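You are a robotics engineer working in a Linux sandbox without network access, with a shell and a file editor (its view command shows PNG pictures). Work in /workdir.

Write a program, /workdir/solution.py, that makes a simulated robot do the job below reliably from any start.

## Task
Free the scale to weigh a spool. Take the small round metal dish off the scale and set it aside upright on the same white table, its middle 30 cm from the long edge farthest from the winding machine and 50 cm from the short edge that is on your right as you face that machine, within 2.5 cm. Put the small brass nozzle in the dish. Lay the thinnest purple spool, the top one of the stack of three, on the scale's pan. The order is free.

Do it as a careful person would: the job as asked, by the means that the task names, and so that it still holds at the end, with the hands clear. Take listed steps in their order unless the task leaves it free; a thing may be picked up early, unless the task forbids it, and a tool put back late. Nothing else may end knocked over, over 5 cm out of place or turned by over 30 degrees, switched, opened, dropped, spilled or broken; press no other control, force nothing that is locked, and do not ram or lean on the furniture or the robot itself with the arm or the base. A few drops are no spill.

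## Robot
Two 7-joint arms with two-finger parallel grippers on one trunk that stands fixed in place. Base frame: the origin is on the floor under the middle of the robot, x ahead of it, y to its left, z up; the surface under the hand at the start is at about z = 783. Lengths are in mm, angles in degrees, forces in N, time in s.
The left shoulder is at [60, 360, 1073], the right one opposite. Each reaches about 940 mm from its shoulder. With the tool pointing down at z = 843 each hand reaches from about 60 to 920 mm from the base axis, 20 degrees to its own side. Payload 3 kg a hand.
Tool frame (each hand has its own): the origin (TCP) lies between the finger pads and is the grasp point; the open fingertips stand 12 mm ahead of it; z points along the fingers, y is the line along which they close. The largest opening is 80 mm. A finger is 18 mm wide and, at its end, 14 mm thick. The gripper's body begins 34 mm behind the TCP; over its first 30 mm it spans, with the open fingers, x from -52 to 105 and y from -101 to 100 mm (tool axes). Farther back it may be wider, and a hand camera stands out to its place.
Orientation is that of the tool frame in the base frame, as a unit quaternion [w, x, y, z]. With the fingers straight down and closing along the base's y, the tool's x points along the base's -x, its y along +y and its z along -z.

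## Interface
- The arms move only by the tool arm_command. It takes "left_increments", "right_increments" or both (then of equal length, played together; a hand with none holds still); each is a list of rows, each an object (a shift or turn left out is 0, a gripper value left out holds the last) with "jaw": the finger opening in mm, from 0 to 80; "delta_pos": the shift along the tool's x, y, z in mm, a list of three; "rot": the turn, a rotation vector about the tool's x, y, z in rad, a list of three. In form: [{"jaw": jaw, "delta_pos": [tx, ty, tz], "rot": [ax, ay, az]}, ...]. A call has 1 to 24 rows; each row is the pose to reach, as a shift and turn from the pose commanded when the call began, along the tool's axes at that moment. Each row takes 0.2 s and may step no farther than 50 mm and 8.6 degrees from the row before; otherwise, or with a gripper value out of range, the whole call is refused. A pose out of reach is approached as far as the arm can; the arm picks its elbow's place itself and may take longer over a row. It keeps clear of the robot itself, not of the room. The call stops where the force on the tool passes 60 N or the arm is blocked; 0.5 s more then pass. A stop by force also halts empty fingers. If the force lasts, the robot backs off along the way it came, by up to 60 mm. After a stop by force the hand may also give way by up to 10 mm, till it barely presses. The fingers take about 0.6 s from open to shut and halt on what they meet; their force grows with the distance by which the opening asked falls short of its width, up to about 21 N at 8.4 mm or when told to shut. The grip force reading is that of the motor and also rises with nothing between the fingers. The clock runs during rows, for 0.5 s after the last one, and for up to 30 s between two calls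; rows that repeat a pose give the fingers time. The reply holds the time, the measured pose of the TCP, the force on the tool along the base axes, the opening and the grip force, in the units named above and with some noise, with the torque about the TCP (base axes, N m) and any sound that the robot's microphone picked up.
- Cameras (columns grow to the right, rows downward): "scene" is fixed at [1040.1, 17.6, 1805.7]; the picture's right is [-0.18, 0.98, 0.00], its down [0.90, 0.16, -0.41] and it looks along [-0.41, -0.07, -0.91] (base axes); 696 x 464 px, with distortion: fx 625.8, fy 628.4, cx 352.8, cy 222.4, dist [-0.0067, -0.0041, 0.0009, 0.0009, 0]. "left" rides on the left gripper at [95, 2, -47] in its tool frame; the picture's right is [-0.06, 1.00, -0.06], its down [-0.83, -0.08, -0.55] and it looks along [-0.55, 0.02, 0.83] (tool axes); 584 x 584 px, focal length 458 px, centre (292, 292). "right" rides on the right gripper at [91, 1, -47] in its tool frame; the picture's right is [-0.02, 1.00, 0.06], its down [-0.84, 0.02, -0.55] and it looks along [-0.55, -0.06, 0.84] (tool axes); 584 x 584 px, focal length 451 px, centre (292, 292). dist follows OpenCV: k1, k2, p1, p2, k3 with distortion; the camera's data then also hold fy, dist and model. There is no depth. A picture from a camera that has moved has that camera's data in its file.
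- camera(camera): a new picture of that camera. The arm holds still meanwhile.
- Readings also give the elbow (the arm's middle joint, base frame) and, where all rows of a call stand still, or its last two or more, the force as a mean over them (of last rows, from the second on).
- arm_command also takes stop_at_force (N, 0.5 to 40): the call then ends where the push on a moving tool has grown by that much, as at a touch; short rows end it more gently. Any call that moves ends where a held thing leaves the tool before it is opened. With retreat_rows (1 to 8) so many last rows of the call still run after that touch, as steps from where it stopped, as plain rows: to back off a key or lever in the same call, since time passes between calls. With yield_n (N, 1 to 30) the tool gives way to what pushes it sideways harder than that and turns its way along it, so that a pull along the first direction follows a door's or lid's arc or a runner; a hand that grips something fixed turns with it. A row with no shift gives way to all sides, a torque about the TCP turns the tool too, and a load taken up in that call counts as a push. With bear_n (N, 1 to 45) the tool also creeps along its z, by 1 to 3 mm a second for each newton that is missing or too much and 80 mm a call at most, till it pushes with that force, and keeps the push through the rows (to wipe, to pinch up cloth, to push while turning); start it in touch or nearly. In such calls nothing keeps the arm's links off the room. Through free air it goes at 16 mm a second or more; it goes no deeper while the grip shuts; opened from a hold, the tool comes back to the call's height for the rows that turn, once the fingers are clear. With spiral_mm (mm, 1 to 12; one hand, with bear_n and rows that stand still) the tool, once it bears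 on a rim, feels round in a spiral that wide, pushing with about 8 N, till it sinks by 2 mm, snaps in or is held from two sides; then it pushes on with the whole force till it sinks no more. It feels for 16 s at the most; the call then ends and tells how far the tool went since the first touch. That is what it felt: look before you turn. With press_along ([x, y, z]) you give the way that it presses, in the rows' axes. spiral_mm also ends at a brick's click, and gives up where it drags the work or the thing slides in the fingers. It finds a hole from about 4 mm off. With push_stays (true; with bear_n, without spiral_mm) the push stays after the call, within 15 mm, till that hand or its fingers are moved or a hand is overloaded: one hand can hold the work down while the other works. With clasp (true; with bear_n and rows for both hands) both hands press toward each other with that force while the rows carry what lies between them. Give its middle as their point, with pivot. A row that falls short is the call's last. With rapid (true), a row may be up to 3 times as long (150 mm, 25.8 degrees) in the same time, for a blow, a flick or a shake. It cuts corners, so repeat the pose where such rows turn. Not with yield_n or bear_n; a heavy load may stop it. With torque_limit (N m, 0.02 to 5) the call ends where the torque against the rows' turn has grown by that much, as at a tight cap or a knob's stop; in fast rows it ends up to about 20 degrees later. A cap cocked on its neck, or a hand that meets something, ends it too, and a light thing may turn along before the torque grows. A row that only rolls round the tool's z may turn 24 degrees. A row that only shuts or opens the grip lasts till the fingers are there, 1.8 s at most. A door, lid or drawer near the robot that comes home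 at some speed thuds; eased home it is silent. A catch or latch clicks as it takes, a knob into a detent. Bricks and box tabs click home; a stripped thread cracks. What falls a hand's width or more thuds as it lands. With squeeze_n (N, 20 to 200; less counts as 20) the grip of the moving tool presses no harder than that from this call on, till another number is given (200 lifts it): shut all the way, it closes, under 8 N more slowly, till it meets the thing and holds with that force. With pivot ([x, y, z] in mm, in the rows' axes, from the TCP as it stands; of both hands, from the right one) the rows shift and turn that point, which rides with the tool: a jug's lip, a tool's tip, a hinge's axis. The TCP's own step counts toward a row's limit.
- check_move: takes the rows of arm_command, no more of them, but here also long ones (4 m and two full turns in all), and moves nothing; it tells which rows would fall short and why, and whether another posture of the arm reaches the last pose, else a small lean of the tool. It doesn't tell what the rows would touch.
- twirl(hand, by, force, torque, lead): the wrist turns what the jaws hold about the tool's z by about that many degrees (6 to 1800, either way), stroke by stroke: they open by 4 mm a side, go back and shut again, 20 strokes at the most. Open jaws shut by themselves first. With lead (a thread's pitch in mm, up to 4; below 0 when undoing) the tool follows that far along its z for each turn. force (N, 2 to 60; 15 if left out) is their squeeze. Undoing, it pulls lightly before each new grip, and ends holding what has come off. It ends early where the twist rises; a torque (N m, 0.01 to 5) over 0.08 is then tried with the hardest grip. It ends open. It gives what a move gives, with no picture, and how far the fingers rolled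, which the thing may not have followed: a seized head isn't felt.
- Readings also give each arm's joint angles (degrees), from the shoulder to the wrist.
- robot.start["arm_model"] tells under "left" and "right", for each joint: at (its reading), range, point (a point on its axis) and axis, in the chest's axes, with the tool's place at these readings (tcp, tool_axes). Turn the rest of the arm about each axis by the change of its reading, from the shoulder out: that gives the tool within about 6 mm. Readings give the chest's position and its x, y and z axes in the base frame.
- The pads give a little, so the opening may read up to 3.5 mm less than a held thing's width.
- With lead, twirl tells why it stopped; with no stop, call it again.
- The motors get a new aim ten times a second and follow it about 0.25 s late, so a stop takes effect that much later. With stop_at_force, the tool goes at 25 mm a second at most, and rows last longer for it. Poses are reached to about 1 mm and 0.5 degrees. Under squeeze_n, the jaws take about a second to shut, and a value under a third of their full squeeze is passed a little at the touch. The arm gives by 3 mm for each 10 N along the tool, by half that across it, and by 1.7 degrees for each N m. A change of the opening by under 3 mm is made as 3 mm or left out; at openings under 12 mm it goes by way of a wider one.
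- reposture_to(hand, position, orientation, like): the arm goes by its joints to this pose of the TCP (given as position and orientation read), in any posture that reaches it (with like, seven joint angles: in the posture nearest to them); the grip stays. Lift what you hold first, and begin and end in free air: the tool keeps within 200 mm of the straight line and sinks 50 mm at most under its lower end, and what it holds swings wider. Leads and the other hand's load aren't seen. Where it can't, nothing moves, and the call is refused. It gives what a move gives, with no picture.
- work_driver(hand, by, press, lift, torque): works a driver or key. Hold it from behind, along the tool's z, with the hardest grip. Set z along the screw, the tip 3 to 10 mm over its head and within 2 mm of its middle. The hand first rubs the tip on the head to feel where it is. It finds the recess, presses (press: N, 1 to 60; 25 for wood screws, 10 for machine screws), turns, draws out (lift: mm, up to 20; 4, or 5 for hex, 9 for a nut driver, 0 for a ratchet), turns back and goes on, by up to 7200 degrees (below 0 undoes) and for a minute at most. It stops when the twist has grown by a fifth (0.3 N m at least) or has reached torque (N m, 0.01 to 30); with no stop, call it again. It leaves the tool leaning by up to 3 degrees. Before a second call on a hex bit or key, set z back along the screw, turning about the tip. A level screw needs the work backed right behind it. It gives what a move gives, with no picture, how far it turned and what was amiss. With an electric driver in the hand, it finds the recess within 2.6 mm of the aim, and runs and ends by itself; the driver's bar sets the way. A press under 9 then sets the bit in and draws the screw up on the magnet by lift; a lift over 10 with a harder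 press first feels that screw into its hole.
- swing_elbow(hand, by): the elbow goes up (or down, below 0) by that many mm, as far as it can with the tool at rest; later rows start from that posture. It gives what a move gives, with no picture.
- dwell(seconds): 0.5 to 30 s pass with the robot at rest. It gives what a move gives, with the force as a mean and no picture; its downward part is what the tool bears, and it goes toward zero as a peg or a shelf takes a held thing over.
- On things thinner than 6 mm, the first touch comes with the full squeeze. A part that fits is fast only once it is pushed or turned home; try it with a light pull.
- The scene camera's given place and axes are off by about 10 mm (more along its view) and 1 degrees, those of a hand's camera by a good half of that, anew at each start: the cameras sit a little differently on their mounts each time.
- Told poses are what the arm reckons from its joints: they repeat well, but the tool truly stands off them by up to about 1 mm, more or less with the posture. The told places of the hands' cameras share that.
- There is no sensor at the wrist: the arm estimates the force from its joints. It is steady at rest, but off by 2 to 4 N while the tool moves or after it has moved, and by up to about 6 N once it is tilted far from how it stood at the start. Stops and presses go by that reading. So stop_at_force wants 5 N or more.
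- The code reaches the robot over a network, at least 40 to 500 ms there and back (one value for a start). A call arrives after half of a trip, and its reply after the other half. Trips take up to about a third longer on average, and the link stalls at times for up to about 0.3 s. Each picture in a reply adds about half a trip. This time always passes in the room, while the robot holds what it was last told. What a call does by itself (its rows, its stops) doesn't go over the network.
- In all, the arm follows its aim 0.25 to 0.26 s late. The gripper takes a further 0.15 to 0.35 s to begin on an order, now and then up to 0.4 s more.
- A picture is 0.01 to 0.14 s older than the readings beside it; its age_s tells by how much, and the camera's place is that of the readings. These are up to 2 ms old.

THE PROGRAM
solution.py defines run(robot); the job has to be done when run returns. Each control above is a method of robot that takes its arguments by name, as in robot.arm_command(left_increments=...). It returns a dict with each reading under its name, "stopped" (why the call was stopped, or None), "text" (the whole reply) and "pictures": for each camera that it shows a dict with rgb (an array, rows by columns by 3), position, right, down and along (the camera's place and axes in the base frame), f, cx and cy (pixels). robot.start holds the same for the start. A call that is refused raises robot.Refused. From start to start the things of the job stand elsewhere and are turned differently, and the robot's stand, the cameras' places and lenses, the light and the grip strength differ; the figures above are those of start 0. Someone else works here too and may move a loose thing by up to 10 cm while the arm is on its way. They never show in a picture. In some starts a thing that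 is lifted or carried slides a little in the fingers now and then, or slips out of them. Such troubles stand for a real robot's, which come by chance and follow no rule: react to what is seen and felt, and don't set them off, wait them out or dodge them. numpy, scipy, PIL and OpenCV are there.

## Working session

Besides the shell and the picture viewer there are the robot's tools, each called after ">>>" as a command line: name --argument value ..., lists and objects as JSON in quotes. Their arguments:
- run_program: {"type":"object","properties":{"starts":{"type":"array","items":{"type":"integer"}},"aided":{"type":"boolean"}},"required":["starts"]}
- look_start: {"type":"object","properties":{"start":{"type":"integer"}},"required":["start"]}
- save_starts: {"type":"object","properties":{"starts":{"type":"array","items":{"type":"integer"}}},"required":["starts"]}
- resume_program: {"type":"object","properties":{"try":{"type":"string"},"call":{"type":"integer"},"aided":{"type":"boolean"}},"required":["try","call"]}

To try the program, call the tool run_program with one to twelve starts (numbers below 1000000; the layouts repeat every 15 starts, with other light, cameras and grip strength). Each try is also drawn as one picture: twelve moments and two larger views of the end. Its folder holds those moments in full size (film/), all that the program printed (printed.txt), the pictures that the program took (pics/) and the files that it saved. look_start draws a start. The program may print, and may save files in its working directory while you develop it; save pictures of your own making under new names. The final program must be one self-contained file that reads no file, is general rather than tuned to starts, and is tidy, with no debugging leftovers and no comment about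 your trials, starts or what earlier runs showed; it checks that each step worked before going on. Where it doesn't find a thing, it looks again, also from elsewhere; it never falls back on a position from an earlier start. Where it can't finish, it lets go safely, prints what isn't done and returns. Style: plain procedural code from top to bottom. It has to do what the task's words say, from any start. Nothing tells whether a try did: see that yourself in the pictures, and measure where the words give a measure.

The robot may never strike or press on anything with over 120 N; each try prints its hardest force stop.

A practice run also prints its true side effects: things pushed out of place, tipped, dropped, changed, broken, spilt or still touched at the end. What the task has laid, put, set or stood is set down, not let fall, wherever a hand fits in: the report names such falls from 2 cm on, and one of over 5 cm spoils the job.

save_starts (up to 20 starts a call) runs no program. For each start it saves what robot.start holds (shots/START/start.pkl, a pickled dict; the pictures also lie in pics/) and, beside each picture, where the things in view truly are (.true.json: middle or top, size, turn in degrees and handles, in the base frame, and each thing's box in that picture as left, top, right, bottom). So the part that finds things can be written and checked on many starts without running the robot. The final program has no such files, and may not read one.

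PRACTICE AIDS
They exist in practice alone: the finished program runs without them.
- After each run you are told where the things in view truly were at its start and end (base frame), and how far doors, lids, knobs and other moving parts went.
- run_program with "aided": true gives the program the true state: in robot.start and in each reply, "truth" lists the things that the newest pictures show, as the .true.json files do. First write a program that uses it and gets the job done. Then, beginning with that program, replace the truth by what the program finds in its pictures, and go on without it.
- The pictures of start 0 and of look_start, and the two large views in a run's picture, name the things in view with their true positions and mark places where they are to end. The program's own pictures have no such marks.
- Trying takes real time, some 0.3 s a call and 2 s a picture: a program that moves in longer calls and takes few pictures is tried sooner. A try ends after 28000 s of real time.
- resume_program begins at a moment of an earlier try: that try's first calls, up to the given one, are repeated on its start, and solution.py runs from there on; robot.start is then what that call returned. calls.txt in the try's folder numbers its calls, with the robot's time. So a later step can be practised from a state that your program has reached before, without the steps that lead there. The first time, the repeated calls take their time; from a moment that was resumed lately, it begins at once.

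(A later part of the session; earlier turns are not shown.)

```bash
cd /workdir && for d in $(ls -d runs/* | tail -2); do echo $d; cut -c1-230 $d/dev.txt | grep -v ' fits'; done
```

```text
runs/009_start0
 15    36 calibration 1824 2394 0.76 [  1.4   4.3  10.5  -0.2   0.    0.3   5.   -2.9  -9.    0.1   0.2  -0.4 -12.4  -0.9   0.9  -0.4  -0.7   0.6   0.4]
 15    36 table 1.8 [964. 451. 710.] 611.0
 15    36 survey 783.3538830386466 [671.  -85.  783.4] [881.1 206.8 870.6] 0.72 [584.7 141.5 940. ] 0.8
 15    36 big [ 642.1 -435.8  849. ] 0.74
 17    51 locate dish 0 (([811.8, 169.3, 906.6]), 0.88, 0, 1.002) TRUE [811.0, 167.0, 889.0] 0
 17    51 plan dish 0.0 ('left', ([782. , 139.6, 893.6]), ([135.,  -0., -11.]), ([ 641.3, -114.7,  806.4]), ([135.,  -0., -11.]))
 18    61 still dish 0.77 [811.8 169.3 906.6] TRUE [811.0, 167.0, 889.0] 0
 19    64 still dish 0.51 [811.8 169.3 906.6] TRUE [811.0, 167.0, 889.0] 0
 19    66 gripped dish 3.4 20.9
 19    72 carried dish None 3.4 21.6 [ 642.5 -114.4  840.1] [55.4, 54.4, -20.2, 73.3, 6.8, 53.9, -5.5]
 19    77 lowered 0.0 False [0.6, -0.7, 6.2] 3.4
 21    90 locate dish 0 (([671.3, -84.8, 819.3]), 0.89, 0, 1.002) TRUE [670.0, -86.0, 801.0] 0
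 23    95 locate spool 0 (([584.8, 141.9, 940.4]), 0.83, 0, 0.982) TRUE [585.0, 140.0, 919.0] 0
 23    95 plan spool 0.03 ('left', ([533.1, 155.8, 922.4]), ([75., -0.,  0.]), ([829.4, 220.6, 892.6]), ([75., -0.,  0.]))
 24   102 still spool 0.72 [584.8 141.9 940.4] TRUE [585.0, 140.0, 919.0] 0
 25   106 still spool 0.22 [584.8 141.9 940.4] TRUE [585.0, 140.0, 919.0] 0
 27   114 locate spool 0 (([585.3, 142.4, 940.1]), 0.81, 0, 0.997) TRUE [585.0, 140.0, 919.0] 0
 27   114 plan spool 0.02 ('left', ([532.8, 156.5, 922.1]), ([75., -0.,  0.]), ([828.6, 220.8, 892.6]), ([75., -0.,  0.]))
 28   120 still spool 0.72 [585.3 142.4 940.1] TRUE [585.0, 140.0, 919.0] 0
 29   124 still spool 0.16 [585.3 142.4 940.1] TRUE [585.0, 140.0, 919.0] 0
 31   131 locate spool 0 (([584.7, 141.4, 940.5]), 0.83, 0, 0.98) TRUE [585.0, 140.0, 919.0] 0
 31   131 plan spool 0.04 ('left', ([533.2, 155.3, 922.5]), ([75., -0.,  0.]), ([829.5, 220.6, 892.6]), ([75., -0.,  0.]))
 32   138 still spool 0.7 [584.7 141.4 940.5] TRUE [585.0, 140.0, 919.0] 0
 33   141 still spool 0.21 [584.7 141.4 940.5] TRUE [585.0, 140.0, 919.0] 0
 35   149 locate spool 0 (([584.8, 142. , 940.3]), 0.83, 0, 0.986) TRUE [585.0, 140.0, 919.0] 0
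 35   149 plan spool 0.03 ('left', ([532.9, 155.9, 922.3]), ([75., -0.,  0.]), ([829.2, 220.7, 892.6]), ([75., -0.,  0.]))
 36   156 still spool 0.72 [584.8 142.  940.3] TRUE [585.0, 140.0, 919.0] 0
 37   159 still spool 0.23 [584.8 142.  940.3] TRUE [585.0, 140.0, 919.0] 0
 39   167 locate spool 0 (([584.9, 141.8, 940.1]), 0.82, 0, 0.984) TRUE [585.0, 140.0, 919.0] 0
 39   167 plan spool 0.03 ('left', ([533.1, 155.7, 922.1]), ([75., -0.,  0.]), ([829.3, 220.6, 892.6]), ([75., -0.,  0.]))
 40   174 still spool 0.71 [584.9 141.8 940.1] TRUE [585.0, 140.0, 919.0] 0
 41   177 still spool 0.23 [584.9 141.8 940.1] TRUE [585.0, 140.0, 919.0] 0
 43   185 locate spool 0 (([584.9, 141.7, 940.2]), 0.82, 0, 0.982) TRUE [585.0, 140.0, 919.0] 0
 43   185 plan spool 0.03 ('left', ([533.1, 155.6, 922.2]), ([75., -0.,  0.]), ([829.4, 220.6, 892.6]), ([75., -0.,  0.]))
 44   191 still spool 0.72 [584.9 141.7 940.2] TRUE [585.0, 140.0, 919.0] 0
 45   195 still spool 0.18 [584.9 141.7 940.2] TRUE [585.0, 140.0, 919.0] 0
 47   202 locate spool 0 (([584.9, 141.8, 940.3]), 0.83, 0, 0.983) TRUE [585.0, 140.0, 919.0] 0
 49   212 locate nozzle 0 (([ 868.6, -292.5,  790.4]), 0.62, 0, 0.979) TRUE [869.0, -293.0, 800.0] 0
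 49   212 plan nozzle 1.56 ('right', ([ 867.4, -291.6,  798.7]), ([-37.3,  10. ,   0. ]), ([672.6, -85.8, 799.7]), ([-37.3,  10. ,   0. ]))
 50   218 still nozzle 0.0 [0. 0. 0.] TRUE [777.0, -266.0, 800.0] 0
 52   223 locate nozzle 0 (([ 775.6, -265.6,  790.4]), 0.74, 0, 0.984) TRUE [777.0, -266.0, 800.0] 0
 54   227 locate nozzle 1 (([ 776.7, -265.7,  790.4]), 0.63, 0, 0.977) TRUE [777.0, -266.0, 800.0] 0
 54   227 plan nozzle 0.92 ('right', ([ 776.8, -265. ,  798.1]), ([-92.3,   5. ,   0. ]), ([671.3, -85.7, 799.1]), ([-92.3,   5. ,   0. ]))
 55   234 still nozzle 1.03 [1.  1.5 0. ] TRUE [777.0, -266.0, 800.0] 0
 56   237 still nozzle 1.22 [0.9 2.7 0. ] TRUE [777.0, -266.0, 800.0] 0
 56   240 gripped nozzle 30.9 21.2
 56   245 carried nozzle None 30.9 21.1 [671.5 -85.6 845.4] [61.3, 49.1, -43.3, 95.0, 34.2, 53.4, -81.3]
 57   245 still dish 0.78 [671.3 -84.8 819.3] TRUE [670.0, -86.0, 801.0] 0
 57   250 lowered 2.2 True [1.0, -1.4, 1.4] 30.8
 59   260 locate nozzle 0 (([672.8, -85.6, 790.4]), 0.69, 0, 0.959) TRUE [674.0, -86.0, 804.0] 0
 61   265 locate dish 0 (([672.2, -83.1, 819.3]), 0.88, 0, 0.996) TRUE [672.0, -84.0, 801.0] 0
 63   269 locate spool 0 (([584.1, 141. , 939.4]), 0.78, 0, 0.996) TRUE [585.0, 140.0, 919.0] 0
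 63   269 plan spool 0.52 ('left', ([531.6, 155.1, 921.4]), ([75., -0.,  0.]), ([828.7, 220.8, 892.6]), ([75., -0.,  0.]))
 64   280 still spool 0.74 [584.1 141.  939.4] TRUE [585.0, 140.0, 919.0] 0
 65   284 still spool 0.19 [584.1 141.  939.4] TRUE [585.0, 140.0, 919.0] 0
 67   292 locate spool 0 (([585.7, 141.5, 939.7]), 0.83, 0, 1.004) TRUE [585.0, 140.0, 919.0] 0
 67   292 plan spool 0.02 ('left', ([532.8, 155.6, 921.7]), ([75., -0.,  0.]), ([828.2, 220.9, 892.6]), ([75., -0.,  0.]))
 68   298 still spool 0.72 [585.7 141.5 939.7] TRUE [585.0, 140.0, 919.0] 0
 69   302 still spool 0.2 [585.7 141.5 939.7] TRUE [585.0, 140.0, 919.0] 0
 71   309 locate spool 0 (([584.7, 141.8, 940.5]), 0.85, 0, 0.983) TRUE [585.0, 140.0, 919.0] 0
 71   309 plan spool 0.03 ('left', ([533. , 155.7, 922.5]), ([75., -0.,  0.]), ([829.3, 220.6, 892.6]), ([75., -0.,  0.]))
 72   316 still spool 0.72 [584.7 141.8 940.5] TRUE [585.0, 140.0, 919.0] 0
 73   319 still spool 0.23 [584.7 141.8 940.5] TRUE [585.0, 140.0, 919.0] 0
 75   327 locate spool 0 (([584.7, 142.2, 939.8]), 0.84, 0, 0.987) TRUE [585.0, 140.0, 919.0] 0
 75   327 plan spool 0.03 ('left', ([532.8, 156.1, 921.8]), ([75., -0.,  0.]), ([829.2, 220.7, 892.6]), ([75., -0.,  0.]))
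 76   334 still spool 0.73 [584.7 142.2 939.8] TRUE [585.0, 140.0, 919.0] 0
 77   337 still spool 0.22 [584.7 142.2 939.8] TRUE [585.0, 140.0, 919.0] 0
 79   345 locate spool 0 (([585.5, 141.6, 939.4]), 0.82, 0, 1.009) TRUE [585.0, 140.0, 919.0] 0
 79   345 plan spool 0.02 ('left', ([532.4, 155.8, 921.4]), ([75., -0.,  0.]), ([828. , 221. , 892.6]), ([75., -0.,  0.]))
 80   352 still spool 0.72 [585.5 141.6 939.4] TRUE [585.0, 140.0, 919.0] 0
 81   355 still spool 0.22 [585.5 141.6 939.4] TRUE [585.0, 140.0, 919.0] 0
 83   363 locate spool 0 (([585.7, 141.5, 939.5]), 0.82, 0, 1.004) TRUE [585.0, 140.0, 919.0] 0
 83   363 plan spool 0.02 ('left', ([532.8, 155.6, 921.5]), ([75., -0.,  0.]), ([828.2, 220.9, 892.6]), ([75., -0.,  0.]))
 84   370 still spool 0.72 [585.7 141.5 939.5] TRUE [585.0, 140.0, 919.0] 0
 85   373 still spool 0.2 [585.7 141.5 939.5] TRUE [585.0, 140.0, 919.0] 0
 87   381 locate spool 0 (([585.9, 141.4, 939.8]), 0.82, 0, 1.005) TRUE [585.0, 140.0, 919.0] 0
 89   386 locate nozzle 0 (([675.2, -84.4, 790.4]), 0.61, 0, 0.992) TRUE [674.0, -86.0, 804.0] 0
 91   391 locate dish 0 (([673.9, -82.9, 819.5]), 0.89, 0, 0.996) TRUE [672.0, -84.0, 801.0] 0
 93   396 locate spool 0 (([585.3, 141.8, 940.4]), 0.81, 0, 0.982) TRUE [585.0, 140.0, 919.0] 0
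 93   396 plan spool 0.03 ('left', ([533.7, 155.6, 922.4]), ([75., -0.,  0.]), ([829.4, 220.6, 892.6]), ([75., -0.,  0.]))
 94   403 still spool 0.7 [585.3 141.8 940.4] TRUE [585.0, 140.0, 919.0] 0
 95   406 still spool 0.21 [585.3 141.8 940.4] TRUE [585.0, 140.0, 919.0] 0
 97   414 locate spool 0 (([585.2, 141.9, 940.6]), 0.84, 0, 0.984) TRUE [585.0, 140.0, 919.0] 0
 97   414 plan spool 0.03 ('left', ([533.4, 155.8, 922.6]), ([75., -0.,  0.]), ([829.3, 220.6, 892.6]), ([75., -0.,  0.]))
 98   421 still spool 0.71 [585.2 141.9 940.6] TRUE [585.0, 140.0, 919.0] 0
 99   424 still spool 0.18 [585.2 141.9 940.6] TRUE [585.0, 140.0, 919.0] 0
101   432 locate spool 0 (([584.9, 141.7, 940. ]), 0.83, 0, 0.985) TRUE [585.0, 140.0, 919.0] 0
101   432 plan spool 0.03 ('left', ([533. , 155.5, 922. ]), ([75., -0.,  0.]), ([829.3, 220.7, 892.6]), ([75., -0.,  0.]))
102   439 still spool 0.72 [584.9 141.7 940. ] TRUE [585.0, 140.0, 919.0] 0
103   442 still spool 0.18 [584.9 141.7 940. ] TRUE [585.0, 140.0, 919.0] 0
105   450 locate spool 0 (([585.3, 142.3, 940.4]), 0.82, 0, 0.995) TRUE [585.0, 140.0, 919.0] 0
105   450 plan spool 0.02 ('left', ([532.9, 156.3, 922.4]), ([75., -0.,  0.]), ([828.7, 220.8, 892.6]), ([75., -0.,  0.]))
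106   457 still spool 0.72 [585.3 142.3 940.4] TRUE [585.0, 140.0, 919.0] 0
107   460 still spool 0.2 [585.3 142.3 940.4] TRUE [585.0, 140.0, 919.0] 0
109   468 locate spool 0 (([584.6, 141.6, 940.3]), 0.86, 0, 0.986) TRUE [585.0, 140.0, 919.0] 0
109   468 plan spool 0.03 ('left', ([532.7, 155.5, 922.3]), ([75., -0.,  0.]), ([829.2, 220.7, 892.6]), ([75., -0.,  0.]))
110   474 still spool 0.73 [584.6 141.6 940.3] TRUE [585.0, 140.0, 919.0] 0
111   478 still spool 0.23 [584.6 141.6 940.3] TRUE [585.0, 140.0, 919.0] 0
113   486 locate spool 0 (([584.8, 141.8, 940.2]), 0.84, 0, 0.983) TRUE [585.0, 140.0, 919.0] 0
113   486 plan spool 0.03 ('left', ([533.1, 155.7, 922.2]), ([75., -0.,  0.]), ([829.4, 220.6, 892.6]), ([75., -0.,  0.]))
114   493 still spool 0.71 [584.8 141.8 940.2] TRUE [585.0, 140.0, 919.0] 0
115   496 still spool 0.23 [584.8 141.8 940.2] TRUE [585.0, 140.0, 919.0] 0
117   504 locate spool 0 (([584.7, 141.8, 940. ]), 0.83, 0, 0.987) TRUE [585.0, 140.0, 919.0] 0
119   510 locate nozzle 0 (([675. , -84.3, 790.4]), 0.66, 0, 0.978) TRUE [674.0, -86.0, 804.0] 0
121   514 locate dish 0 (([673.9, -82.4, 819.4]), 0.89, 0, 0.997) TRUE [672.0, -84.0, 801.0] 0
123   519 locate spool 0 (([584.9, 141.6, 940.3]), 0.85, 0, 0.982) TRUE [585.0, 140.0, 919.0] 0
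123   519 plan spool 0.03 ('left', ([533.2, 155.4, 922.3]), ([75., -0.,  0.]), ([829.4, 220.6, 892.6]), ([75., -0.,  0.]))
124   526 still spool 0.72 [584.9 141.6 940.3] TRUE [585.0, 140.0, 919.0] 0
125   529 still spool 0.17 [584.9 141.6 940.3] TRUE [585.0, 140.0, 919.0] 0
127   537 locate spool 0 (([585.1, 142.3, 940.4]), 0.82, 0, 0.99) TRUE [585.0, 140.0, 919.0] 0
127   537 plan spool 0.03 ('left', ([533. , 156.3, 922.4]), ([75., -0.,  0.]), ([829. , 220.7, 892.6]), ([75., -0.,  0.]))
128   544 still spool 0.73 [585.1 142.3 940.4] TRUE [585.0, 140.0, 919.0] 0
129   548 still spool 0.23 [585.1 142.3 940.4] TRUE [585.0, 140.0, 919.0] 0
131   555 locate spool 0 (([585.3, 142.1, 940.5]), 0.82, 0, 0.987) TRUE [585.0, 140.0, 919.0] 0
131   555 plan spool 0.03 ('left', ([533.3, 156.1, 922.5]), ([75., -0.,  0.]), ([829.1, 220.7, 892.6]), ([75., -0.,  0.]))
132   563 still spool 0.72 [585.3 142.1 940.5] TRUE [585.0, 140.0, 919.0] 0
133   566 still spool 0.23 [585.3 142.1 940.5] TRUE [585.0, 140.0, 919.0] 0
135   574 locate spool 0 (([585.2, 141.6, 939.9]), 0.85, 0, 0.988) TRUE [585.0, 140.0, 919.0] 0
135   574 plan spool 0.03 ('left', ([533.1, 155.5, 921.9]), ([75., -0.,  0.]), ([829.1, 220.7, 892.6]), ([75., -0.,  0.]))
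136   581 still spool 0.73 [585.2 141.6 939.9] TRUE [585.0, 140.0, 919.0] 0
137   584 still spool 0.23 [585.2 141.6 939.9] TRUE [585.0, 140.0, 919.0] 0
139   592 locate spool 0 (([585. , 142.1, 939.8]), 0.84, 0, 0.985) TRUE [585.0, 140.0, 919.0] 0
139   592 plan spool 0.03 ('left', ([533.1, 156. , 921.8]), ([75., -0.,  0.]), ([829.2, 220.7, 892.6]), ([75., -0.,  0.]))
140   598 still spool 0.73 [585.  142.1 939.8] TRUE [585.0, 140.0, 919.0] 0
141   602 still spool 0.22 [585.  142.1 939.8] TRUE [585.0, 140.0, 919.0] 0
143   609 locate spool 0 (([585.4, 141.8, 940. ]), 0.83, 0, 0.986) TRUE [585.0, 140.0, 919.0] 0
143   609 plan spool 0.03 ('left', ([533.6, 155.7, 922. ]), ([75., -0.,  0.]), ([829.2, 220.7, 892.6]), ([75., -0.,  0.]))
144   616 still spool 0.71 [585.4 141.8 940. ] TRUE [585.0, 140.0, 919.0] 0
145   619 still spool 0.18 [585.4 141.8 940. ] TRUE [585.0, 140.0, 919.0] 0
147   628 locate spool 0 (([585.5, 141.9, 940. ]), 0.83, 0, 0.996) TRUE [585.0, 140.0, 919.0] 0
149   635 locate nozzle 0 (([675.4, -84. , 790.4]), 0.68, 0, 0.981) TRUE [674.0, -86.0, 804.0] 0
runs/009_start4
 15    40 calibration 1864 2335 0.66 [-3.1  5.7 -2.4  0.3 -0.2 -0.6 -2.6  3.  -0.1  0.1  0.3 -0.2  7.3  3.3 11.9  0.6 -0.   0.3  4.5]
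 15    40 table -5.6 [1071.  468.  724.] 609.0
 15    40 survey 787.5371459257964 [ 654.  -226.9  787.5] [857.   24.9 878.1] 0.74 [588.9 -24.6 942. ] 0.8
 15    40 big [ 580.  -570.8  856.1] 0.85
 17    57 locate dish 0 (([923.5,  82.2, 913.8]), 0.87, 0, 0.997) TRUE [923.0, 81.0, 892.0] 0
 17    57 plan dish 3.45 ('left', ([902.1,  45.1, 905.8]), ([-30.,  34.,  11.]), ([ 642.9, -268.3,  815.5]), ([-15.,  34.,  11.]))
 18    62 still dish 0.78 [923.5  82.2 913.8] TRUE [923.0, 81.0, 892.0] 0
 19    65 still dish 0.7 [923.5  82.2 913.8] TRUE [923.0, 81.0, 892.0] 0
 19    67 gripped dish 4.8 34.4
 19    77 carried dish None 4.8 34.9 [ 643.3 -269.   848.1] [60.8, 70.4, -20.1, 49.9, -16.3, 41.8, -131.0]
 19    81 lowered 2.4 False [-2.1, 0.7, 9.9] 4.8
 21    90 locate dish 0 (([ 655.6, -226.1,  823.7]), 0.89, 0, 1.002) TRUE [655.0, -226.0, 804.0] 0
 23    96 locate spool 0 (([589.1, -25.3, 942.4]), 0.87, 0, 1.011) TRUE [588.0, -26.0, 922.0] 0
 23    96 plan spool 0.96 ('left', ([561.6,  22.4, 924.4]), ([30., 12., -0.]), ([829.4,  72.6, 900.1]), ([30., 12., -0.]))
 24   102 still spool 0.72 [589.1 -25.3 942.4] TRUE [588.0, -26.0, 922.0] 0
 25   105 still spool 0.37 [589.1 -25.3 942.4] TRUE [588.0, -26.0, 922.0] 0
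 27   112 locate spool 0 (([589. , -25.1, 942.9]), 0.86, 0, 1.004) TRUE [588.0, -26.0, 922.0] 0
 27   112 plan spool 0.98 ('left', ([561.7,  22.3, 924.9]), ([30., 12., -0.]), ([829.6,  72.3, 900.1]), ([30., 12., -0.]))
 28   118 still spool 0.72 [589.  -25.1 942.9] TRUE [588.0, -26.0, 922.0] 0
 29   122 still spool 0.37 [589.  -25.1 942.9] TRUE [588.0, -26.0, 922.0] 0
 31   129 locate spool 0 (([589.2, -25. , 942.6]), 0.86, 0, 1.007) TRUE [588.0, -26.0, 922.0] 0
 31   129 plan spool 0.97 ('left', ([561.8,  22.5, 924.6]), ([30., 12., -0.]), ([829.5,  72.5, 900.1]), ([30., 12., -0.]))
 32   135 still spool 0.72 [589.2 -25.  942.6] TRUE [588.0, -26.0, 922.0] 0
 33   139 still spool 0.37 [589.2 -25.  942.6] TRUE [588.0, -26.0, 922.0] 0
 35   147 locate spool 0 (([589. , -24.9, 942.8]), 0.86, 0, 1.004) TRUE [588.0, -26.0, 922.0] 0
 35   147 plan spool 0.98 ('left', ([561.6,  22.5, 924.8]), ([30., 12., -0.]), ([829.6,  72.3, 900.1]), ([30., 12., -0.]))
 36   153 still spool 0.72 [589.  -24.9 942.8] TRUE [588.0, -26.0, 922.0] 0
 37   156 still spool 0.4 [589.  -24.9 942.8] TRUE [588.0, -26.0, 922.0] 0
 39   163 locate spool 0 (([589.3, -25.3, 943. ]), 0.86, 0, 1.0) TRUE [588.0, -26.0, 922.0] 0
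 39   163 plan spool 0.99 ('left', ([562. ,  21.9, 925. ]), ([30., 12., -0.]), ([829.7,  72.1, 900.1]), ([30., 12., -0.]))
 40   169 still spool 0.72 [589.3 -25.3 943. ] TRUE [588.0, -26.0, 922.0] 0
 41   173 still spool 0.39 [589.3 -25.3 943. ] TRUE [588.0, -26.0, 922.0] 0
 43   180 locate spool 0 (([589.2, -24.9, 942.2]), 0.86, 0, 1.008) TRUE [588.0, -26.0, 922.0] 0
 43   180 plan spool 0.97 ('left', ([561.7,  22.7, 924.2]), ([30., 12., -0.]), ([829.5,  72.5, 900.1]), ([30., 12., -0.]))
 44   186 still spool 0.72 [589.2 -24.9 942.2] TRUE [588.0, -26.0, 922.0] 0
 45   190 still spool 0.37 [589.2 -24.9 942.2] TRUE [588.0, -26.0, 922.0] 0
 47   196 locate spool 0 (([589.3, -25. , 942.4]), 0.86, 0, 1.009) TRUE [588.0, -26.0, 922.0] 0
 49   207 locate nozzle 0 (([ 749.2, -471. ,  794.5]), 0.8, 0, 0.993) TRUE [749.0, -472.0, 803.0] 0
 49   207 plan nozzle 2.19 ('right', ([ 750.6, -471.6,  802.9]), ([-201.7,   10. ,    0. ]), ([ 654.3, -225.2,  803.9]), ([-216.7,   10. ,    0. ]))
 50   217 still nozzle 1.02 [ 0.8 -0.8  0. ] TRUE [749.0, -472.0, 803.0] 0
 51   221 still nozzle 1.28 [ 0.6 -1.3  0. ] TRUE [749.0, -472.0, 803.0] 0
 51   223 gripped nozzle 30.5 34.8
 51   229 carried nozzle None 30.5 35.3 [ 655.4 -225.3  850.5] [58.1, 47.4, -54.0, 104.8, 51.2, 63.1, 17.0]
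 52   229 still dish 0.79 [ 655.6 -226.1  823.7] TRUE [655.0, -226.0, 804.0] 0
 52   235 lowered 3.2 True [1.3, 0.1, 0.5] 30.5
 52   236 lowered 3.1 True [1.1, -0.1, 1.6] 30.5
 54   256 locate nozzle 0 (([ 652.6, -225.7,  794.5]), 0.87, 0, 0.996) TRUE [653.0, -226.0, 807.0] 0
 56   261 locate dish 0 (([ 656.3, -225. ,  823.6]), 0.88, 0, 0.995) TRUE [656.0, -226.0, 804.0] 0
 58   266 locate spool 0 (([591.9, -18.5, 942.1]), 0.85, 0, 1.009) TRUE [591.0, -20.0, 922.0] 0
 58   266 plan spool 1.46 ('left', ([564.4,  29.2, 924.1]), ([30., 12., -0.]), ([829.4,  72.6, 900.1]), ([30., 12., -0.]))
 59   279 still spool 0.72 [591.9 -18.5 942.1] TRUE [591.0, -20.0, 922.0] 0
 60   283 still spool 0.36 [591.9 -18.5 942.1] TRUE [591.0, -20.0, 922.0] 0
 62   290 locate spool 0 (([592.5, -19.2, 942.4]), 0.86, 0, 1.007) TRUE [591.0, -20.0, 922.0] 0
 62   290 plan spool 0.97 ('left', ([565.1,  28.4, 924.4]), ([30., 12., -0.]), ([829.5,  72.5, 900.1]), ([30., 12., -0.]))
 63   296 still spool 0.72 [592.5 -19.2 942.4] TRUE [591.0, -20.0, 922.0] 0
 64   299 still spool 0.4 [592.5 -19.2 942.4] TRUE [591.0, -20.0, 922.0] 0
 66   306 locate spool 0 (([592.6, -19.1, 942.7]), 0.86, 0, 1.005) TRUE [591.0, -20.0, 922.0] 0
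 66   306 plan spool 0.98 ('left', ([565.2,  28.4, 924.7]), ([30., 12., -0.]), ([829.6,  72.4, 900.1]), ([30., 12., -0.]))
 67   312 still spool 0.72 [592.6 -19.1 942.7] TRUE [591.0, -20.0, 922.0] 0
 68   316 still spool 0.4 [592.6 -19.1 942.7] TRUE [591.0, -20.0, 922.0] 0
 70   323 locate spool 0 (([592.4, -18.5, 942.2]), 0.85, 0, 1.007) TRUE [591.0, -20.0, 922.0] 0
 70   323 plan spool 0.97 ('left', ([564.9,  29. , 924.2]), ([30., 12., -0.]), ([829.5,  72.5, 900.1]), ([30., 12., -0.]))
 71   329 still spool 0.72 [592.4 -18.5 942.2] TRUE [591.0, -20.0, 922.0] 0
 72   333 still spool 0.36 [592.4 -18.5 942.2] TRUE [591.0, -20.0, 922.0] 0
 74   340 locate spool 0 (([592.6, -19.3, 942.8]), 0.86, 0, 1.004) TRUE [591.0, -20.0, 922.0] 0
 74   340 plan spool 0.98 ('left', ([565.3,  28.1, 924.8]), ([30., 12., -0.]), ([829.6,  72.3, 900.1]), ([30., 12., -0.]))
 75   346 still spool 0.72 [592.6 -19.3 942.8] TRUE [591.0, -20.0, 922.0] 0
 76   349 still spool 0.37 [592.6 -19.3 942.8] TRUE [591.0, -20.0, 922.0] 0
 78   356 locate spool 0 (([592.2, -19.1, 942.5]), 0.85, 0, 1.007) TRUE [591.0, -20.0, 922.0] 0
 78   356 plan spool 0.97 ('left', ([564.8,  28.4, 924.5]), ([30., 12., -0.]), ([829.5,  72.5, 900.1]), ([30., 12., -0.]))
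 79   362 still spool 0.72 [592.2 -19.1 942.5] TRUE [591.0, -20.0, 922.0] 0
 80   366 still spool 0.37 [592.2 -19.1 942.5] TRUE [591.0, -20.0, 922.0] 0
 82   373 locate spool 0 (([592.3, -19.2, 942.6]), 0.85, 0, 1.006) TRUE [591.0, -20.0, 922.0] 0
 84   378 locate nozzle 0 (([ 652.7, -225.5,  794.5]), 0.85, 0, 0.994) TRUE [653.0, -226.0, 807.0] 0
 86   384 locate dish 0 (([ 656.3, -226. ,  823.6]), 0.9, 0, 0.997) TRUE [656.0, -226.0, 804.0] 0
 88   388 locate spool 0 (([592.3, -19.4, 942.4]), 0.85, 0, 1.01) TRUE [591.0, -20.0, 922.0] 0
 88   388 plan spool 0.96 ('left', ([564.8,  28.2, 924.4]), ([30., 12., -0.]), ([829.4,  72.6, 900.1]), ([30., 12., -0.]))
 89   394 still spool 0.71 [592.3 -19.4 942.4] TRUE [591.0, -20.0, 922.0] 0
 90   398 still spool 0.37 [592.3 -19.4 942.4] TRUE [591.0, -20.0, 922.0] 0
 92   405 locate spool 0 (([592.2, -19.3, 942.5]), 0.85, 0, 1.008) TRUE [591.0, -20.0, 922.0] 0
 92   405 plan spool 0.97 ('left', ([564.8,  28.3, 924.5]), ([30., 12., -0.]), ([829.5,  72.5, 900.1]), ([30., 12., -0.]))
 93   411 still spool 0.72 [592.2 -19.3 942.5] TRUE [591.0, -20.0, 922.0] 0
 94   415 still spool 0.37 [592.2 -19.3 942.5] TRUE [591.0, -20.0, 922.0] 0
 96   422 locate spool 0 (([592.4, -19.4, 942.2]), 0.85, 0, 1.011) TRUE [591.0, -20.0, 922.0] 0
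 96   422 plan spool 0.96 ('left', ([564.9,  28.3, 924.2]), ([30., 12., -0.]), ([829.4,  72.6, 900.1]), ([30., 12., -0.]))
 97   428 still spool 0.72 [592.4 -19.4 942.2] TRUE [591.0, -20.0, 922.0] 0
 98   431 still spool 0.4 [592.4 -19.4 942.2] TRUE [591.0, -20.0, 922.0] 0
100   438 locate spool 0 (([592.9, -19.3, 943.1]), 0.86, 0, 1.001) TRUE [591.0, -20.0, 922.0] 0
100   438 plan spool 0.99 ('left', ([565.6,  27.9, 925.1]), ([30., 12., -0.]), ([829.7,  72.2, 900.1]), ([30., 12., -0.]))
101   444 still spool 0.71 [592.9 -19.3 943.1] TRUE [591.0, -20.0, 922.0] 0
102   448 still spool 0.37 [592.9 -19.3 943.1] TRUE [591.0, -20.0, 922.0] 0
104   455 locate spool 0 (([592.3, -19.1, 942.2]), 0.85, 0, 1.01) TRUE [591.0, -20.0, 922.0] 0
104   455 plan spool 0.96 ('left', ([564.8,  28.6, 924.2]), ([30., 12., -0.]), ([829.4,  72.6, 900.1]), ([30., 12., -0.]))
105   461 still spool 0.72 [592.3 -19.1 942.2] TRUE [591.0, -20.0, 922.0] 0
106   464 still spool 0.37 [592.3 -19.1 942.2] TRUE [591.0, -20.0, 922.0] 0
108   471 locate spool 0 (([592.1, -19.2, 942.7]), 0.86, 0, 1.009) TRUE [591.0, -20.0, 922.0] 0
108   471 plan spool 0.96 ('left', ([564.6,  28.4, 924.7]), ([30., 12., -0.]), ([829.5,  72.6, 900.1]), ([30., 12., -0.]))
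109   477 still spool 0.72 [592.1 -19.2 942.7] TRUE [591.0, -20.0, 922.0] 0
110   480 still spool 0.37 [592.1 -19.2 942.7] TRUE [591.0, -20.0, 922.0] 0
112   488 locate spool 0 (([592.1, -19.3, 942.6]), 0.86, 0, 1.008) TRUE [591.0, -20.0, 922.0] 0
114   495 locate nozzle 0 (([ 653.2, -225.5,  794.5]), 0.86, 0, 1.003) TRUE [653.0, -226.0, 807.0] 0
116   500 locate dish 0 (([ 656.6, -226. ,  824.1]), 0.9, 0, 0.994) TRUE [656.0, -226.0, 804.0] 0
118   506 locate spool 0 (([592.4, -19.2, 942.5]), 0.85, 0, 1.009) TRUE [591.0, -20.0, 922.0] 0
118   506 plan spool 0.96 ('left', ([564.9,  28.4, 924.5]), ([30., 12., -0.]), ([829.4,  72.6, 900.1]), ([30., 12., -0.]))
119   512 still spool 0.71 [592.4 -19.2 942.5] TRUE [591.0, -20.0, 922.0] 0
120   515 still spool 0.37 [592.4 -19.2 942.5] TRUE [591.0, -20.0, 922.0] 0
122   522 locate spool 0 (([592.3, -19.2, 942.7]), 0.85, 0, 1.002) TRUE [591.0, -20.0, 922.0] 0
122   522 plan spool 0.98 ('left', ([565. ,  28.1, 924.7]), ([30., 12., -0.]), ([829.6,  72.3, 900.1]), ([30., 12., -0.]))
123   528 still spool 0.72 [592.3 -19.2 942.7] TRUE [591.0, -20.0, 922.0] 0
124   532 still spool 0.4 [592.3 -19.2 942.7] TRUE [591.0, -20.0, 922.0] 0
126   539 locate spool 0 (([592.5, -19.4, 942.7]), 0.86, 0, 1.002) TRUE [591.0, -20.0, 922.0] 0
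126   539 plan spool 0.99 ('left', ([565.2,  27.9, 924.7]), ([30., 12., -0.]), ([829.7,  72.2, 900.1]), ([30., 12., -0.]))
127   545 still spool 0.72 [592.5 -19.4 942.7] TRUE [591.0, -20.0, 922.0] 0
128   548 still spool 0.37 [592.5 -19.4 942.7] TRUE [591.0, -20.0, 922.0] 0
130   556 locate spool 0 (([592.4, -19.1, 942.4]), 0.86, 0, 1.008) TRUE [591.0, -20.0, 922.0] 0
130   556 plan spool 0.97 ('left', ([564.9,  28.5, 924.4]), ([30., 12., -0.]), ([829.5,  72.5, 900.1]), ([30., 12., -0.]))
131   562 still spool 0.72 [592.4 -19.1 942.4] TRUE [591.0, -20.0, 922.0] 0
132   566 still spool 0.37 [592.4 -19.1 942.4] TRUE [591.0, -20.0, 922.0] 0
134   573 locate spool 0 (([592.4, -18.8, 942.4]), 0.86, 0, 1.004) TRUE [591.0, -20.0, 922.0] 0
134   573 plan spool 0.98 ('left', ([565. ,  28.6, 924.4]), ([30., 12., -0.]), ([829.6,  72.3, 900.1]), ([30., 12., -0.]))
135   579 still spool 0.72 [592.4 -18.8 942.4] TRUE [591.0, -20.0, 922.0] 0
136   582 still spool 0.37 [592.4 -18.8 942.4] TRUE [591.0, -20.0, 922.0] 0
138   590 locate spool 0 (([592.3, -19.2, 942. ]), 0.85, 0, 1.009) TRUE [591.0, -20.0, 922.0] 0
138   590 plan spool 0.97 ('left', ([564.8,  28.4, 924. ]), ([30., 12., -0.]), ([829.5,  72.6, 900.1]), ([30., 12., -0.]))
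139   596 still spool 0.72 [592.3 -19.2 942. ] TRUE [591.0, -20.0, 922.0] 0
140   599 still spool 0.37 [592.3 -19.2 942. ] TRUE [591.0, -20.0, 922.0] 0
142   606 locate spool 0 (([592.5, -19. , 942.8]), 0.86, 0, 1.004) TRUE [591.0, -20.0, 922.0] 0
144   612 locate nozzle 0 (([ 652.9, -225.3,  794.5]), 0.85, 0, 1.003) TRUE [653.0, -226.0, 807.0] 0
```

```bash
cd /workdir && cat build.sh && wc -l src/* && cat src/a_head.py src/b_motion.py
```

```text
#!/bin/bash
# build.sh dev|final
cd /workdir
if [ "$1" = dev ]; then cat src/[a-f]_*.py src/dev.py $2 > solution.py; else cat src/[a-f]_*.py | grep -v '^ *DEV(' > solution.py; fi
python3 -c "import runpy; runpy.run_path('solution.py')" && wc -l solution.py
   68 src/a_head.py
  215 src/b_motion.py
  142 src/c_camera.py
   43 src/collect.py
  249 src/d_see.py
   30 src/dev.py
  226 src/e_look.py
  249 src/f_task.py
 1222 total
"""Free the scale: dish to its spot on the table, nozzle into the dish, top spool onto the pan.

Lengths are in mm and angles in degrees, in the robot's base frame. The dict `s` that is handed
from function to function holds the robot, its newest reading and what has been seen so far.
"""
import itertools

import cv2
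import numpy as np
from scipy.optimize import least_squares
from scipy.spatial.transform import Rotation

UP = np.array([0.0, 0.0, 1.0])
SIDE = {"left": 1, "right": -1}

# The arm: link lengths, and where the wrist sits behind and beside the grasp point.
UPPER_ARM, FOREARM, FOREARM_BEND = 326.6, 392.8, 12.1
WRIST_BACK, WRIST_ASIDE = 207.0, 88.0
INFEASIBLE = 1000.0

# The hand as balls (x, y, z, radius) in the tool frame: body, camera, box at the back, flange.
HAND = np.array(
    [(x, y, -34, 0) for x in (-21, 21) for y in range(-100, 101, 25)]
    + [(x, y, -100, 0) for x in (-32, 32) for y in (-104, -50, 50, 104)]
    + [(x, y, z, 0) for x, z in ((80, -32), (108, -45), (108, -75), (-52, -42), (-52, -90))
       for y in (-24, 24)]
    + [(0, 0, -135, 55), (0, 0, -WRIST_BACK, 58)], float)
FINGERTIPS = np.array([(x, y, 12, 0) for x in (-9, 9) for y in (-54, 0, 54)], float)

# Nominal shapes of the things; places, heights and tilts are measured.
DISH_RIM, DISH_FLOOR, DISH_HEIGHT = 45.0, 38.0, 36.0
SPOOL_RIM, SPOOL_HOLE, SPOOL_HEIGHT = 82.5, 26.5, 40.0
BIG_SPOOL_RIM, BIG_SPOOL_HEIGHT, STACK_HEIGHT = 100.0, 66.0, 156.0
NOZZLE_FLATS, NOZZLE_HEX, NOZZLE_HEIGHT = 28.0, 14.0, 34.0
PAN_HALF, PAN_HEIGHT = (113.0, 108.0), 88.0
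MACHINE_GAP = 50.0

# Where the dish is to stand.
FROM_LONG_EDGE, FROM_SHORT_EDGE, GOAL_TOLERANCE = 300.0, 500.0, 25.0

# The part of the room in front of the robot that is searched, and where the search for the
# table's height begins.
WORK_AREA = (200.0, -850.0), (1120.0, 800.0)
ROUGH_TABLE_HEIGHT = 783.0

# Survey pictures: (hand,) the place looked at, the distance, and the tool's heading and lean.
SLANTED_STATIONS = [(600, 300, 400, 120, 0), (600, 300, 330, 60, 10)]
OVERHEAD_STATIONS = [
    ("right", 540, -200, 480, 0, 30), ("right", 480, -500, 520, 20, 30),
    ("right", 770, -480, 520, 20, 32), ("right", 770, -250, 500, 0, 32),
    ("left", 540, 330, 480, 10, 30), ("left", 600, 100, 520, 0, 30),
    ("left", 790, 50, 500, 0, 34), ("left", 790, 260, 480, 10, 34)]

# How each thing is looked at and handled.
STEPS = {"dish": "the dish set aside at its spot on the table",
         "spool": "the top spool laid on the scale's pan",
         "nozzle": "the nozzle put in the dish"}
SIZES = {"dish": (DISH_RIM, DISH_HEIGHT), "spool": (SPOOL_RIM, SPOOL_HEIGHT),
         "nozzle": (18.0, NOZZLE_HEIGHT)}
LOOK_DISTANCE = {"dish": 250, "spool": 300, "nozzle": 230}
GOOD_FIT = {"dish": 0.68, "spool": 0.68, "nozzle": 0.4, "scale": 0.55, "big spool": 0.5}
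SURE_FIT = 0.78
OPENING = {"dish": 22, "spool": 80, "nozzle": 46}
HELD_GAP = {"dish": (0, 6), "spool": (48, 66), "nozzle": (23, 37)}
APPROACH = {"dish": 42, "spool": 45, "nozzle": 45}
CARRY_MARGIN = {"dish": 14, "spool": 20, "nozzle": 12}
LOW_THINGS = 18.0
MOST_TRIES, MOST_ROUNDS = 6, 4


# ---------------------------------------------------------------- geometry

def unit(v):
    return v / np.maximum(np.linalg.norm(v, axis=-1, keepdims=True), 1e-9)


def direction(angle):
    """Level unit vector(s) at this angle from the base's x."""
    a = np.radians(angle)
    return np.stack([np.cos(a), np.sin(a), np.zeros_like(a)], -1)


def bearing(v):
    return np.degrees(np.arctan2(v[..., 1], v[..., 0]))


def turn(angle):
    """Rotation(s) about the vertical."""
    return Rotation.from_rotvec(np.multiply.outer(np.radians(angle), UP)).as_matrix()


def tipping(normal):
    """The least rotation(s) that take the vertical to this normal."""
    angle = np.arccos(np.clip(normal[..., 2:], -1, 1))
    return Rotation.from_rotvec(unit(np.cross(UP, normal) + [1e-8, 0, 0]) * angle).as_matrix()


def tilt_of(normal):
    return np.degrees(np.arccos(np.clip(normal[..., 2], -1, 1)))


def flat_distance(a, b):
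    return np.linalg.norm((np.asarray(a) - b)[..., :2], axis=-1)


def tool_axes(heading, lean, roll=0.0):
    """Tool axes with the camera's side toward `heading` and the fingers leaning that way."""
    angles = np.stack(np.broadcast_arrays(heading, roll, np.negative(lean)), -1)
    return Rotation.from_euler("ZXY", angles, degrees=True).as_matrix() * [1, -1, -1]


def tool_angles(hand, axes):
    """Heading, lean and roll of tool axes, the heading counted the way this wrist can turn."""
    heading, roll, back = Rotation.from_matrix(axes * [1, -1, -1]).as_euler("ZXY", degrees=True).T
    heading = SIDE[hand] * ((SIDE[hand] * heading + 80) % 360 - 80)
    return np.stack([heading, -back, roll], -1)


def solid(centre, top, radius=0.0, half=(0.0, 0.0), yaw=0.0):
    """An obstacle: an upright box with rounded corners, or a cylinder if it has only a radius."""
    return {"centre": np.array(centre[:2]), "top": top, "radius": radius,
            "half": np.array(half), "axes": turn(yaw)[:2, :2]}


def side_gap(points, body):
    """Level distance of points from an obstacle's outline, below zero within it."""
    d = np.abs((points[..., :2] - body["centre"]) @ body["axes"]) - body["half"]
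    return np.linalg.norm(np.maximum(d, 0), axis=-1) + np.minimum(d.max(-1), 0) - body["radius"]


def clearance(balls, solids):
    """For each set of balls, its least distance from the obstacles."""
    least = np.full(balls.shape[:-2], 1000.0)
    for body in solids:
        aside, above = side_gap(balls, body), balls[..., 2] - body["top"]
        gap = np.hypot(np.maximum(aside, 0), np.maximum(above, 0))
        gap += np.minimum(np.maximum(aside, above), 0) - balls[..., 3]
        least = np.minimum(least, gap.min(-1))
    return least


def carried(balls, places, axes):
    """Balls given in the tool frame, at each of these tool poses."""
    centres = places[:, None] + balls[:, :3] @ axes.transpose(0, 2, 1)
    return np.concatenate([centres, np.broadcast_to(balls[:, 3:], centres.shape[:2] + (1,))], -1)


# ---------------------------------------------------------------- what the arm can reach

def arm_posture(s, hand, places, axes):
    """The elbow-up posture at each tool pose: stretch, wrist bend, wrist twist, and its balls."""
    shoulder, z = s["shoulder"][hand], axes[:, :, 2]
    flange = places - WRIST_BACK * z

    def across(v):
        return v - (v * z).sum(-1, keepdims=True) * z

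    offset = unit(across((flange - shoulder) * [1, 1, 0]))
    for _ in range(12):
        wrist = flange - WRIST_ASIDE * offset
        stretch = np.linalg.norm(wrist - shoulder, axis=-1, keepdims=True)
        out = (wrist - shoulder) / stretch
        sag = unit(out * out[:, 2:] - UP)
        cosine = (FOREARM ** 2 + stretch ** 2 - UPPER_ARM ** 2) / (2 * FOREARM * stretch)
        dip = np.arccos(np.clip(cosine, -1, 1)) + np.radians(FOREARM_BEND)
        forearm = out * np.cos(dip) + sag * np.sin(dip)
        offset = unit(offset + 0.7 * unit(across(forearm)))
    bend = np.degrees(np.arcsin(np.clip((forearm * offset).sum(-1), -1, 1)))
    twist = np.degrees(np.arctan2(-(offset * axes[:, :, 1]).sum(-1),
                                  -(offset * axes[:, :, 0]).sum(-1)))
    twist = (SIDE[hand] * twist + 225) % 360 - 225
    pin = np.cross(z, offset)
    parts = [(wrist, 58), (wrist + 70 * pin, 58), (wrist - 70 * pin, 58), (wrist - 150 * forearm, 80)]
    links = np.stack([np.insert(centre, 3, radius, axis=1) for centre, radius in parts], 1)
    return stretch[:, 0], bend, twist, np.concatenate([carried(HAND, places, axes), links], 1)


def shortfall(value, easy, limit):
    """A cost that is 0 up to `easy`, 1 at `limit`, and infeasible beyond it."""
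    x = np.maximum((value - easy) / (limit - easy), 0)
    return x ** 2 + INFEASIBLE * (x > 1)


def pose_cost(s, hand, places, axes, solids):
    """How awkward each tool pose is for the arm, and how near it comes to the obstacles."""
    stretch, bend, twist, balls = arm_posture(s, hand, places, axes)
    return (shortfall(stretch, 690, 714) + shortfall(stretch, 330, 270) + shortfall(bend, 20, 6)
            + shortfall(twist, -185, -203) + shortfall(twist, 60, 95)
            + 2 * shortfall(clearance(balls, solids), 25, 3))


# ---------------------------------------------------------------- moving

def tool_pose(s, hand):
    w, x, y, z = s["reading"][hand + "_orientation"]
    return (np.array(s["reading"][hand + "_position"], float),
            Rotation.from_quat([x, y, z, w]).as_matrix())


def command(s, hand, rows, **options):
    s["reading"] = s["robot"].arm_command(**{hand + "_increments": rows}, **options)
    return s["reading"]["stopped"]


def follow(s, hand, places, axes, step, jaw=None, **options):
    """Move through these tool poses, at most `step` mm a row. Returns why it stopped, if it did."""
    here, now = tool_pose(s, hand)
    way = np.hstack([np.vstack([here, places]), tool_angles(hand, np.array([now, *axes]))])
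    change = np.diff(way, axis=0)
    lengths = np.maximum(np.linalg.norm(change[:, :3], axis=1) / step,
                         np.abs(change[:, 3:]).sum(1) / np.clip(step / 4, 2, 7.5))
    marks = np.concatenate([[0], np.cumsum(lengths + 1e-6)])
    stops = np.linspace(0, marks[-1], int(np.ceil(marks[-1])) + 1)[1:]
    way = np.column_stack([np.interp(stops, marks, column) for column in way.T])
    for part in np.array_split(way, int(np.ceil(len(way) / 24))):
        here, now = tool_pose(s, hand)
        shifts = (part[:, :3] - here) @ now
        turns = Rotation.from_matrix(now.T @ tool_axes(*part[:, 3:].T)).as_rotvec()
        if np.linalg.norm(shifts[0]) > 49 or np.degrees(np.linalg.norm(turns[0])) > 8.5:
            return "the arm fell short"
        rows = [{"delta_pos": a.tolist(), "rot": b.tolist()} for a, b in zip(shifts, turns)]
        if jaw is not None:
            rows[0]["jaw"] = float(jaw)
        if command(s, hand, rows, **options):
            break
    return s["reading"]["stopped"]


def shift(s, hand, by, step, **options):
    here, now = tool_pose(s, hand)
    return follow(s, hand, [here + by], [now], step, **options)


def set_jaw(s, hand, opening):
    command(s, hand, [{"jaw": float(np.clip(opening, 0, 80))}] * 2)


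def route(s, hand, place, axes, solids, load, margin):
    """Tool poses from here to above `place`: the lowest way over or round the obstacles."""
    here, now = tool_pose(s, hand)
    part = np.linspace(0, 1, 41)[:, None]
    angles = (1 - part) * tool_angles(hand, now) + part * tool_angles(hand, axes)
    turns = tool_axes(*angles.T)
    aside = unit(np.cross(UP, place - here))
    best = None
    for bow in (0, -20, 20, -45, 45, -80, 80):
        places = (1 - part) * here + part * place + 4 * part * (1 - part) * bow * aside
        if load is not FINGERTIPS:
            places[:, 2] = min(here[2], place[2])
        balls = np.concatenate([arm_posture(s, hand, places, turns)[3],
                                carried(load, places, turns)], 1)
        room = balls[..., 3] + margin
        lift = np.zeros(len(places))
        for body in solids:
            if np.isfinite(body["top"]):
                gap = np.maximum(side_gap(balls, body) - 8, 0)
                need = body["top"] + np.sqrt(np.maximum(room ** 2 - gap ** 2, 0)) - balls[..., 2]
                lift = np.maximum(lift, np.where(gap < room, need, 0).max(1))
        apart = np.abs(part - part.T) * max(flat_distance(here, place), 100)
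        places[:, 2] = (places[:, 2] + lift - 1.5 * apart).max(1)
        cost = (pose_cost(s, hand, places, turns, solids).mean()
                + places[:, 2].mean() / 10 + abs(bow) / 60)
        if best is None or cost < best[0]:
            best = cost, places
    return best[1], turns


def travel(s, hand, place, axes, jaw=None):
    """Take the empty hand to a pose in free air. Returns whether it got there."""
    for _ in range(3):
        places, turns = route(s, hand, place, axes, obstacles(s), FINGERTIPS, 30)
        follow(s, hand, [*places, place], [*turns, axes], 36, jaw)
        here, now = tool_pose(s, hand)
        if np.linalg.norm(here - place) < 6 and np.trace(now.T @ axes) > 2.997:
            return True
    return False


def park(s, hand):
    """Lift the hand and take it to its own side, out of the other arm's way."""
    place = s["shoulder"][hand] + [370, 190 * SIDE[hand], 70]
    if np.linalg.norm(tool_pose(s, hand)[0] - place) > 20:
        travel(s, hand, place, tool_axes(45 * SIDE[hand], 10), 80)
```

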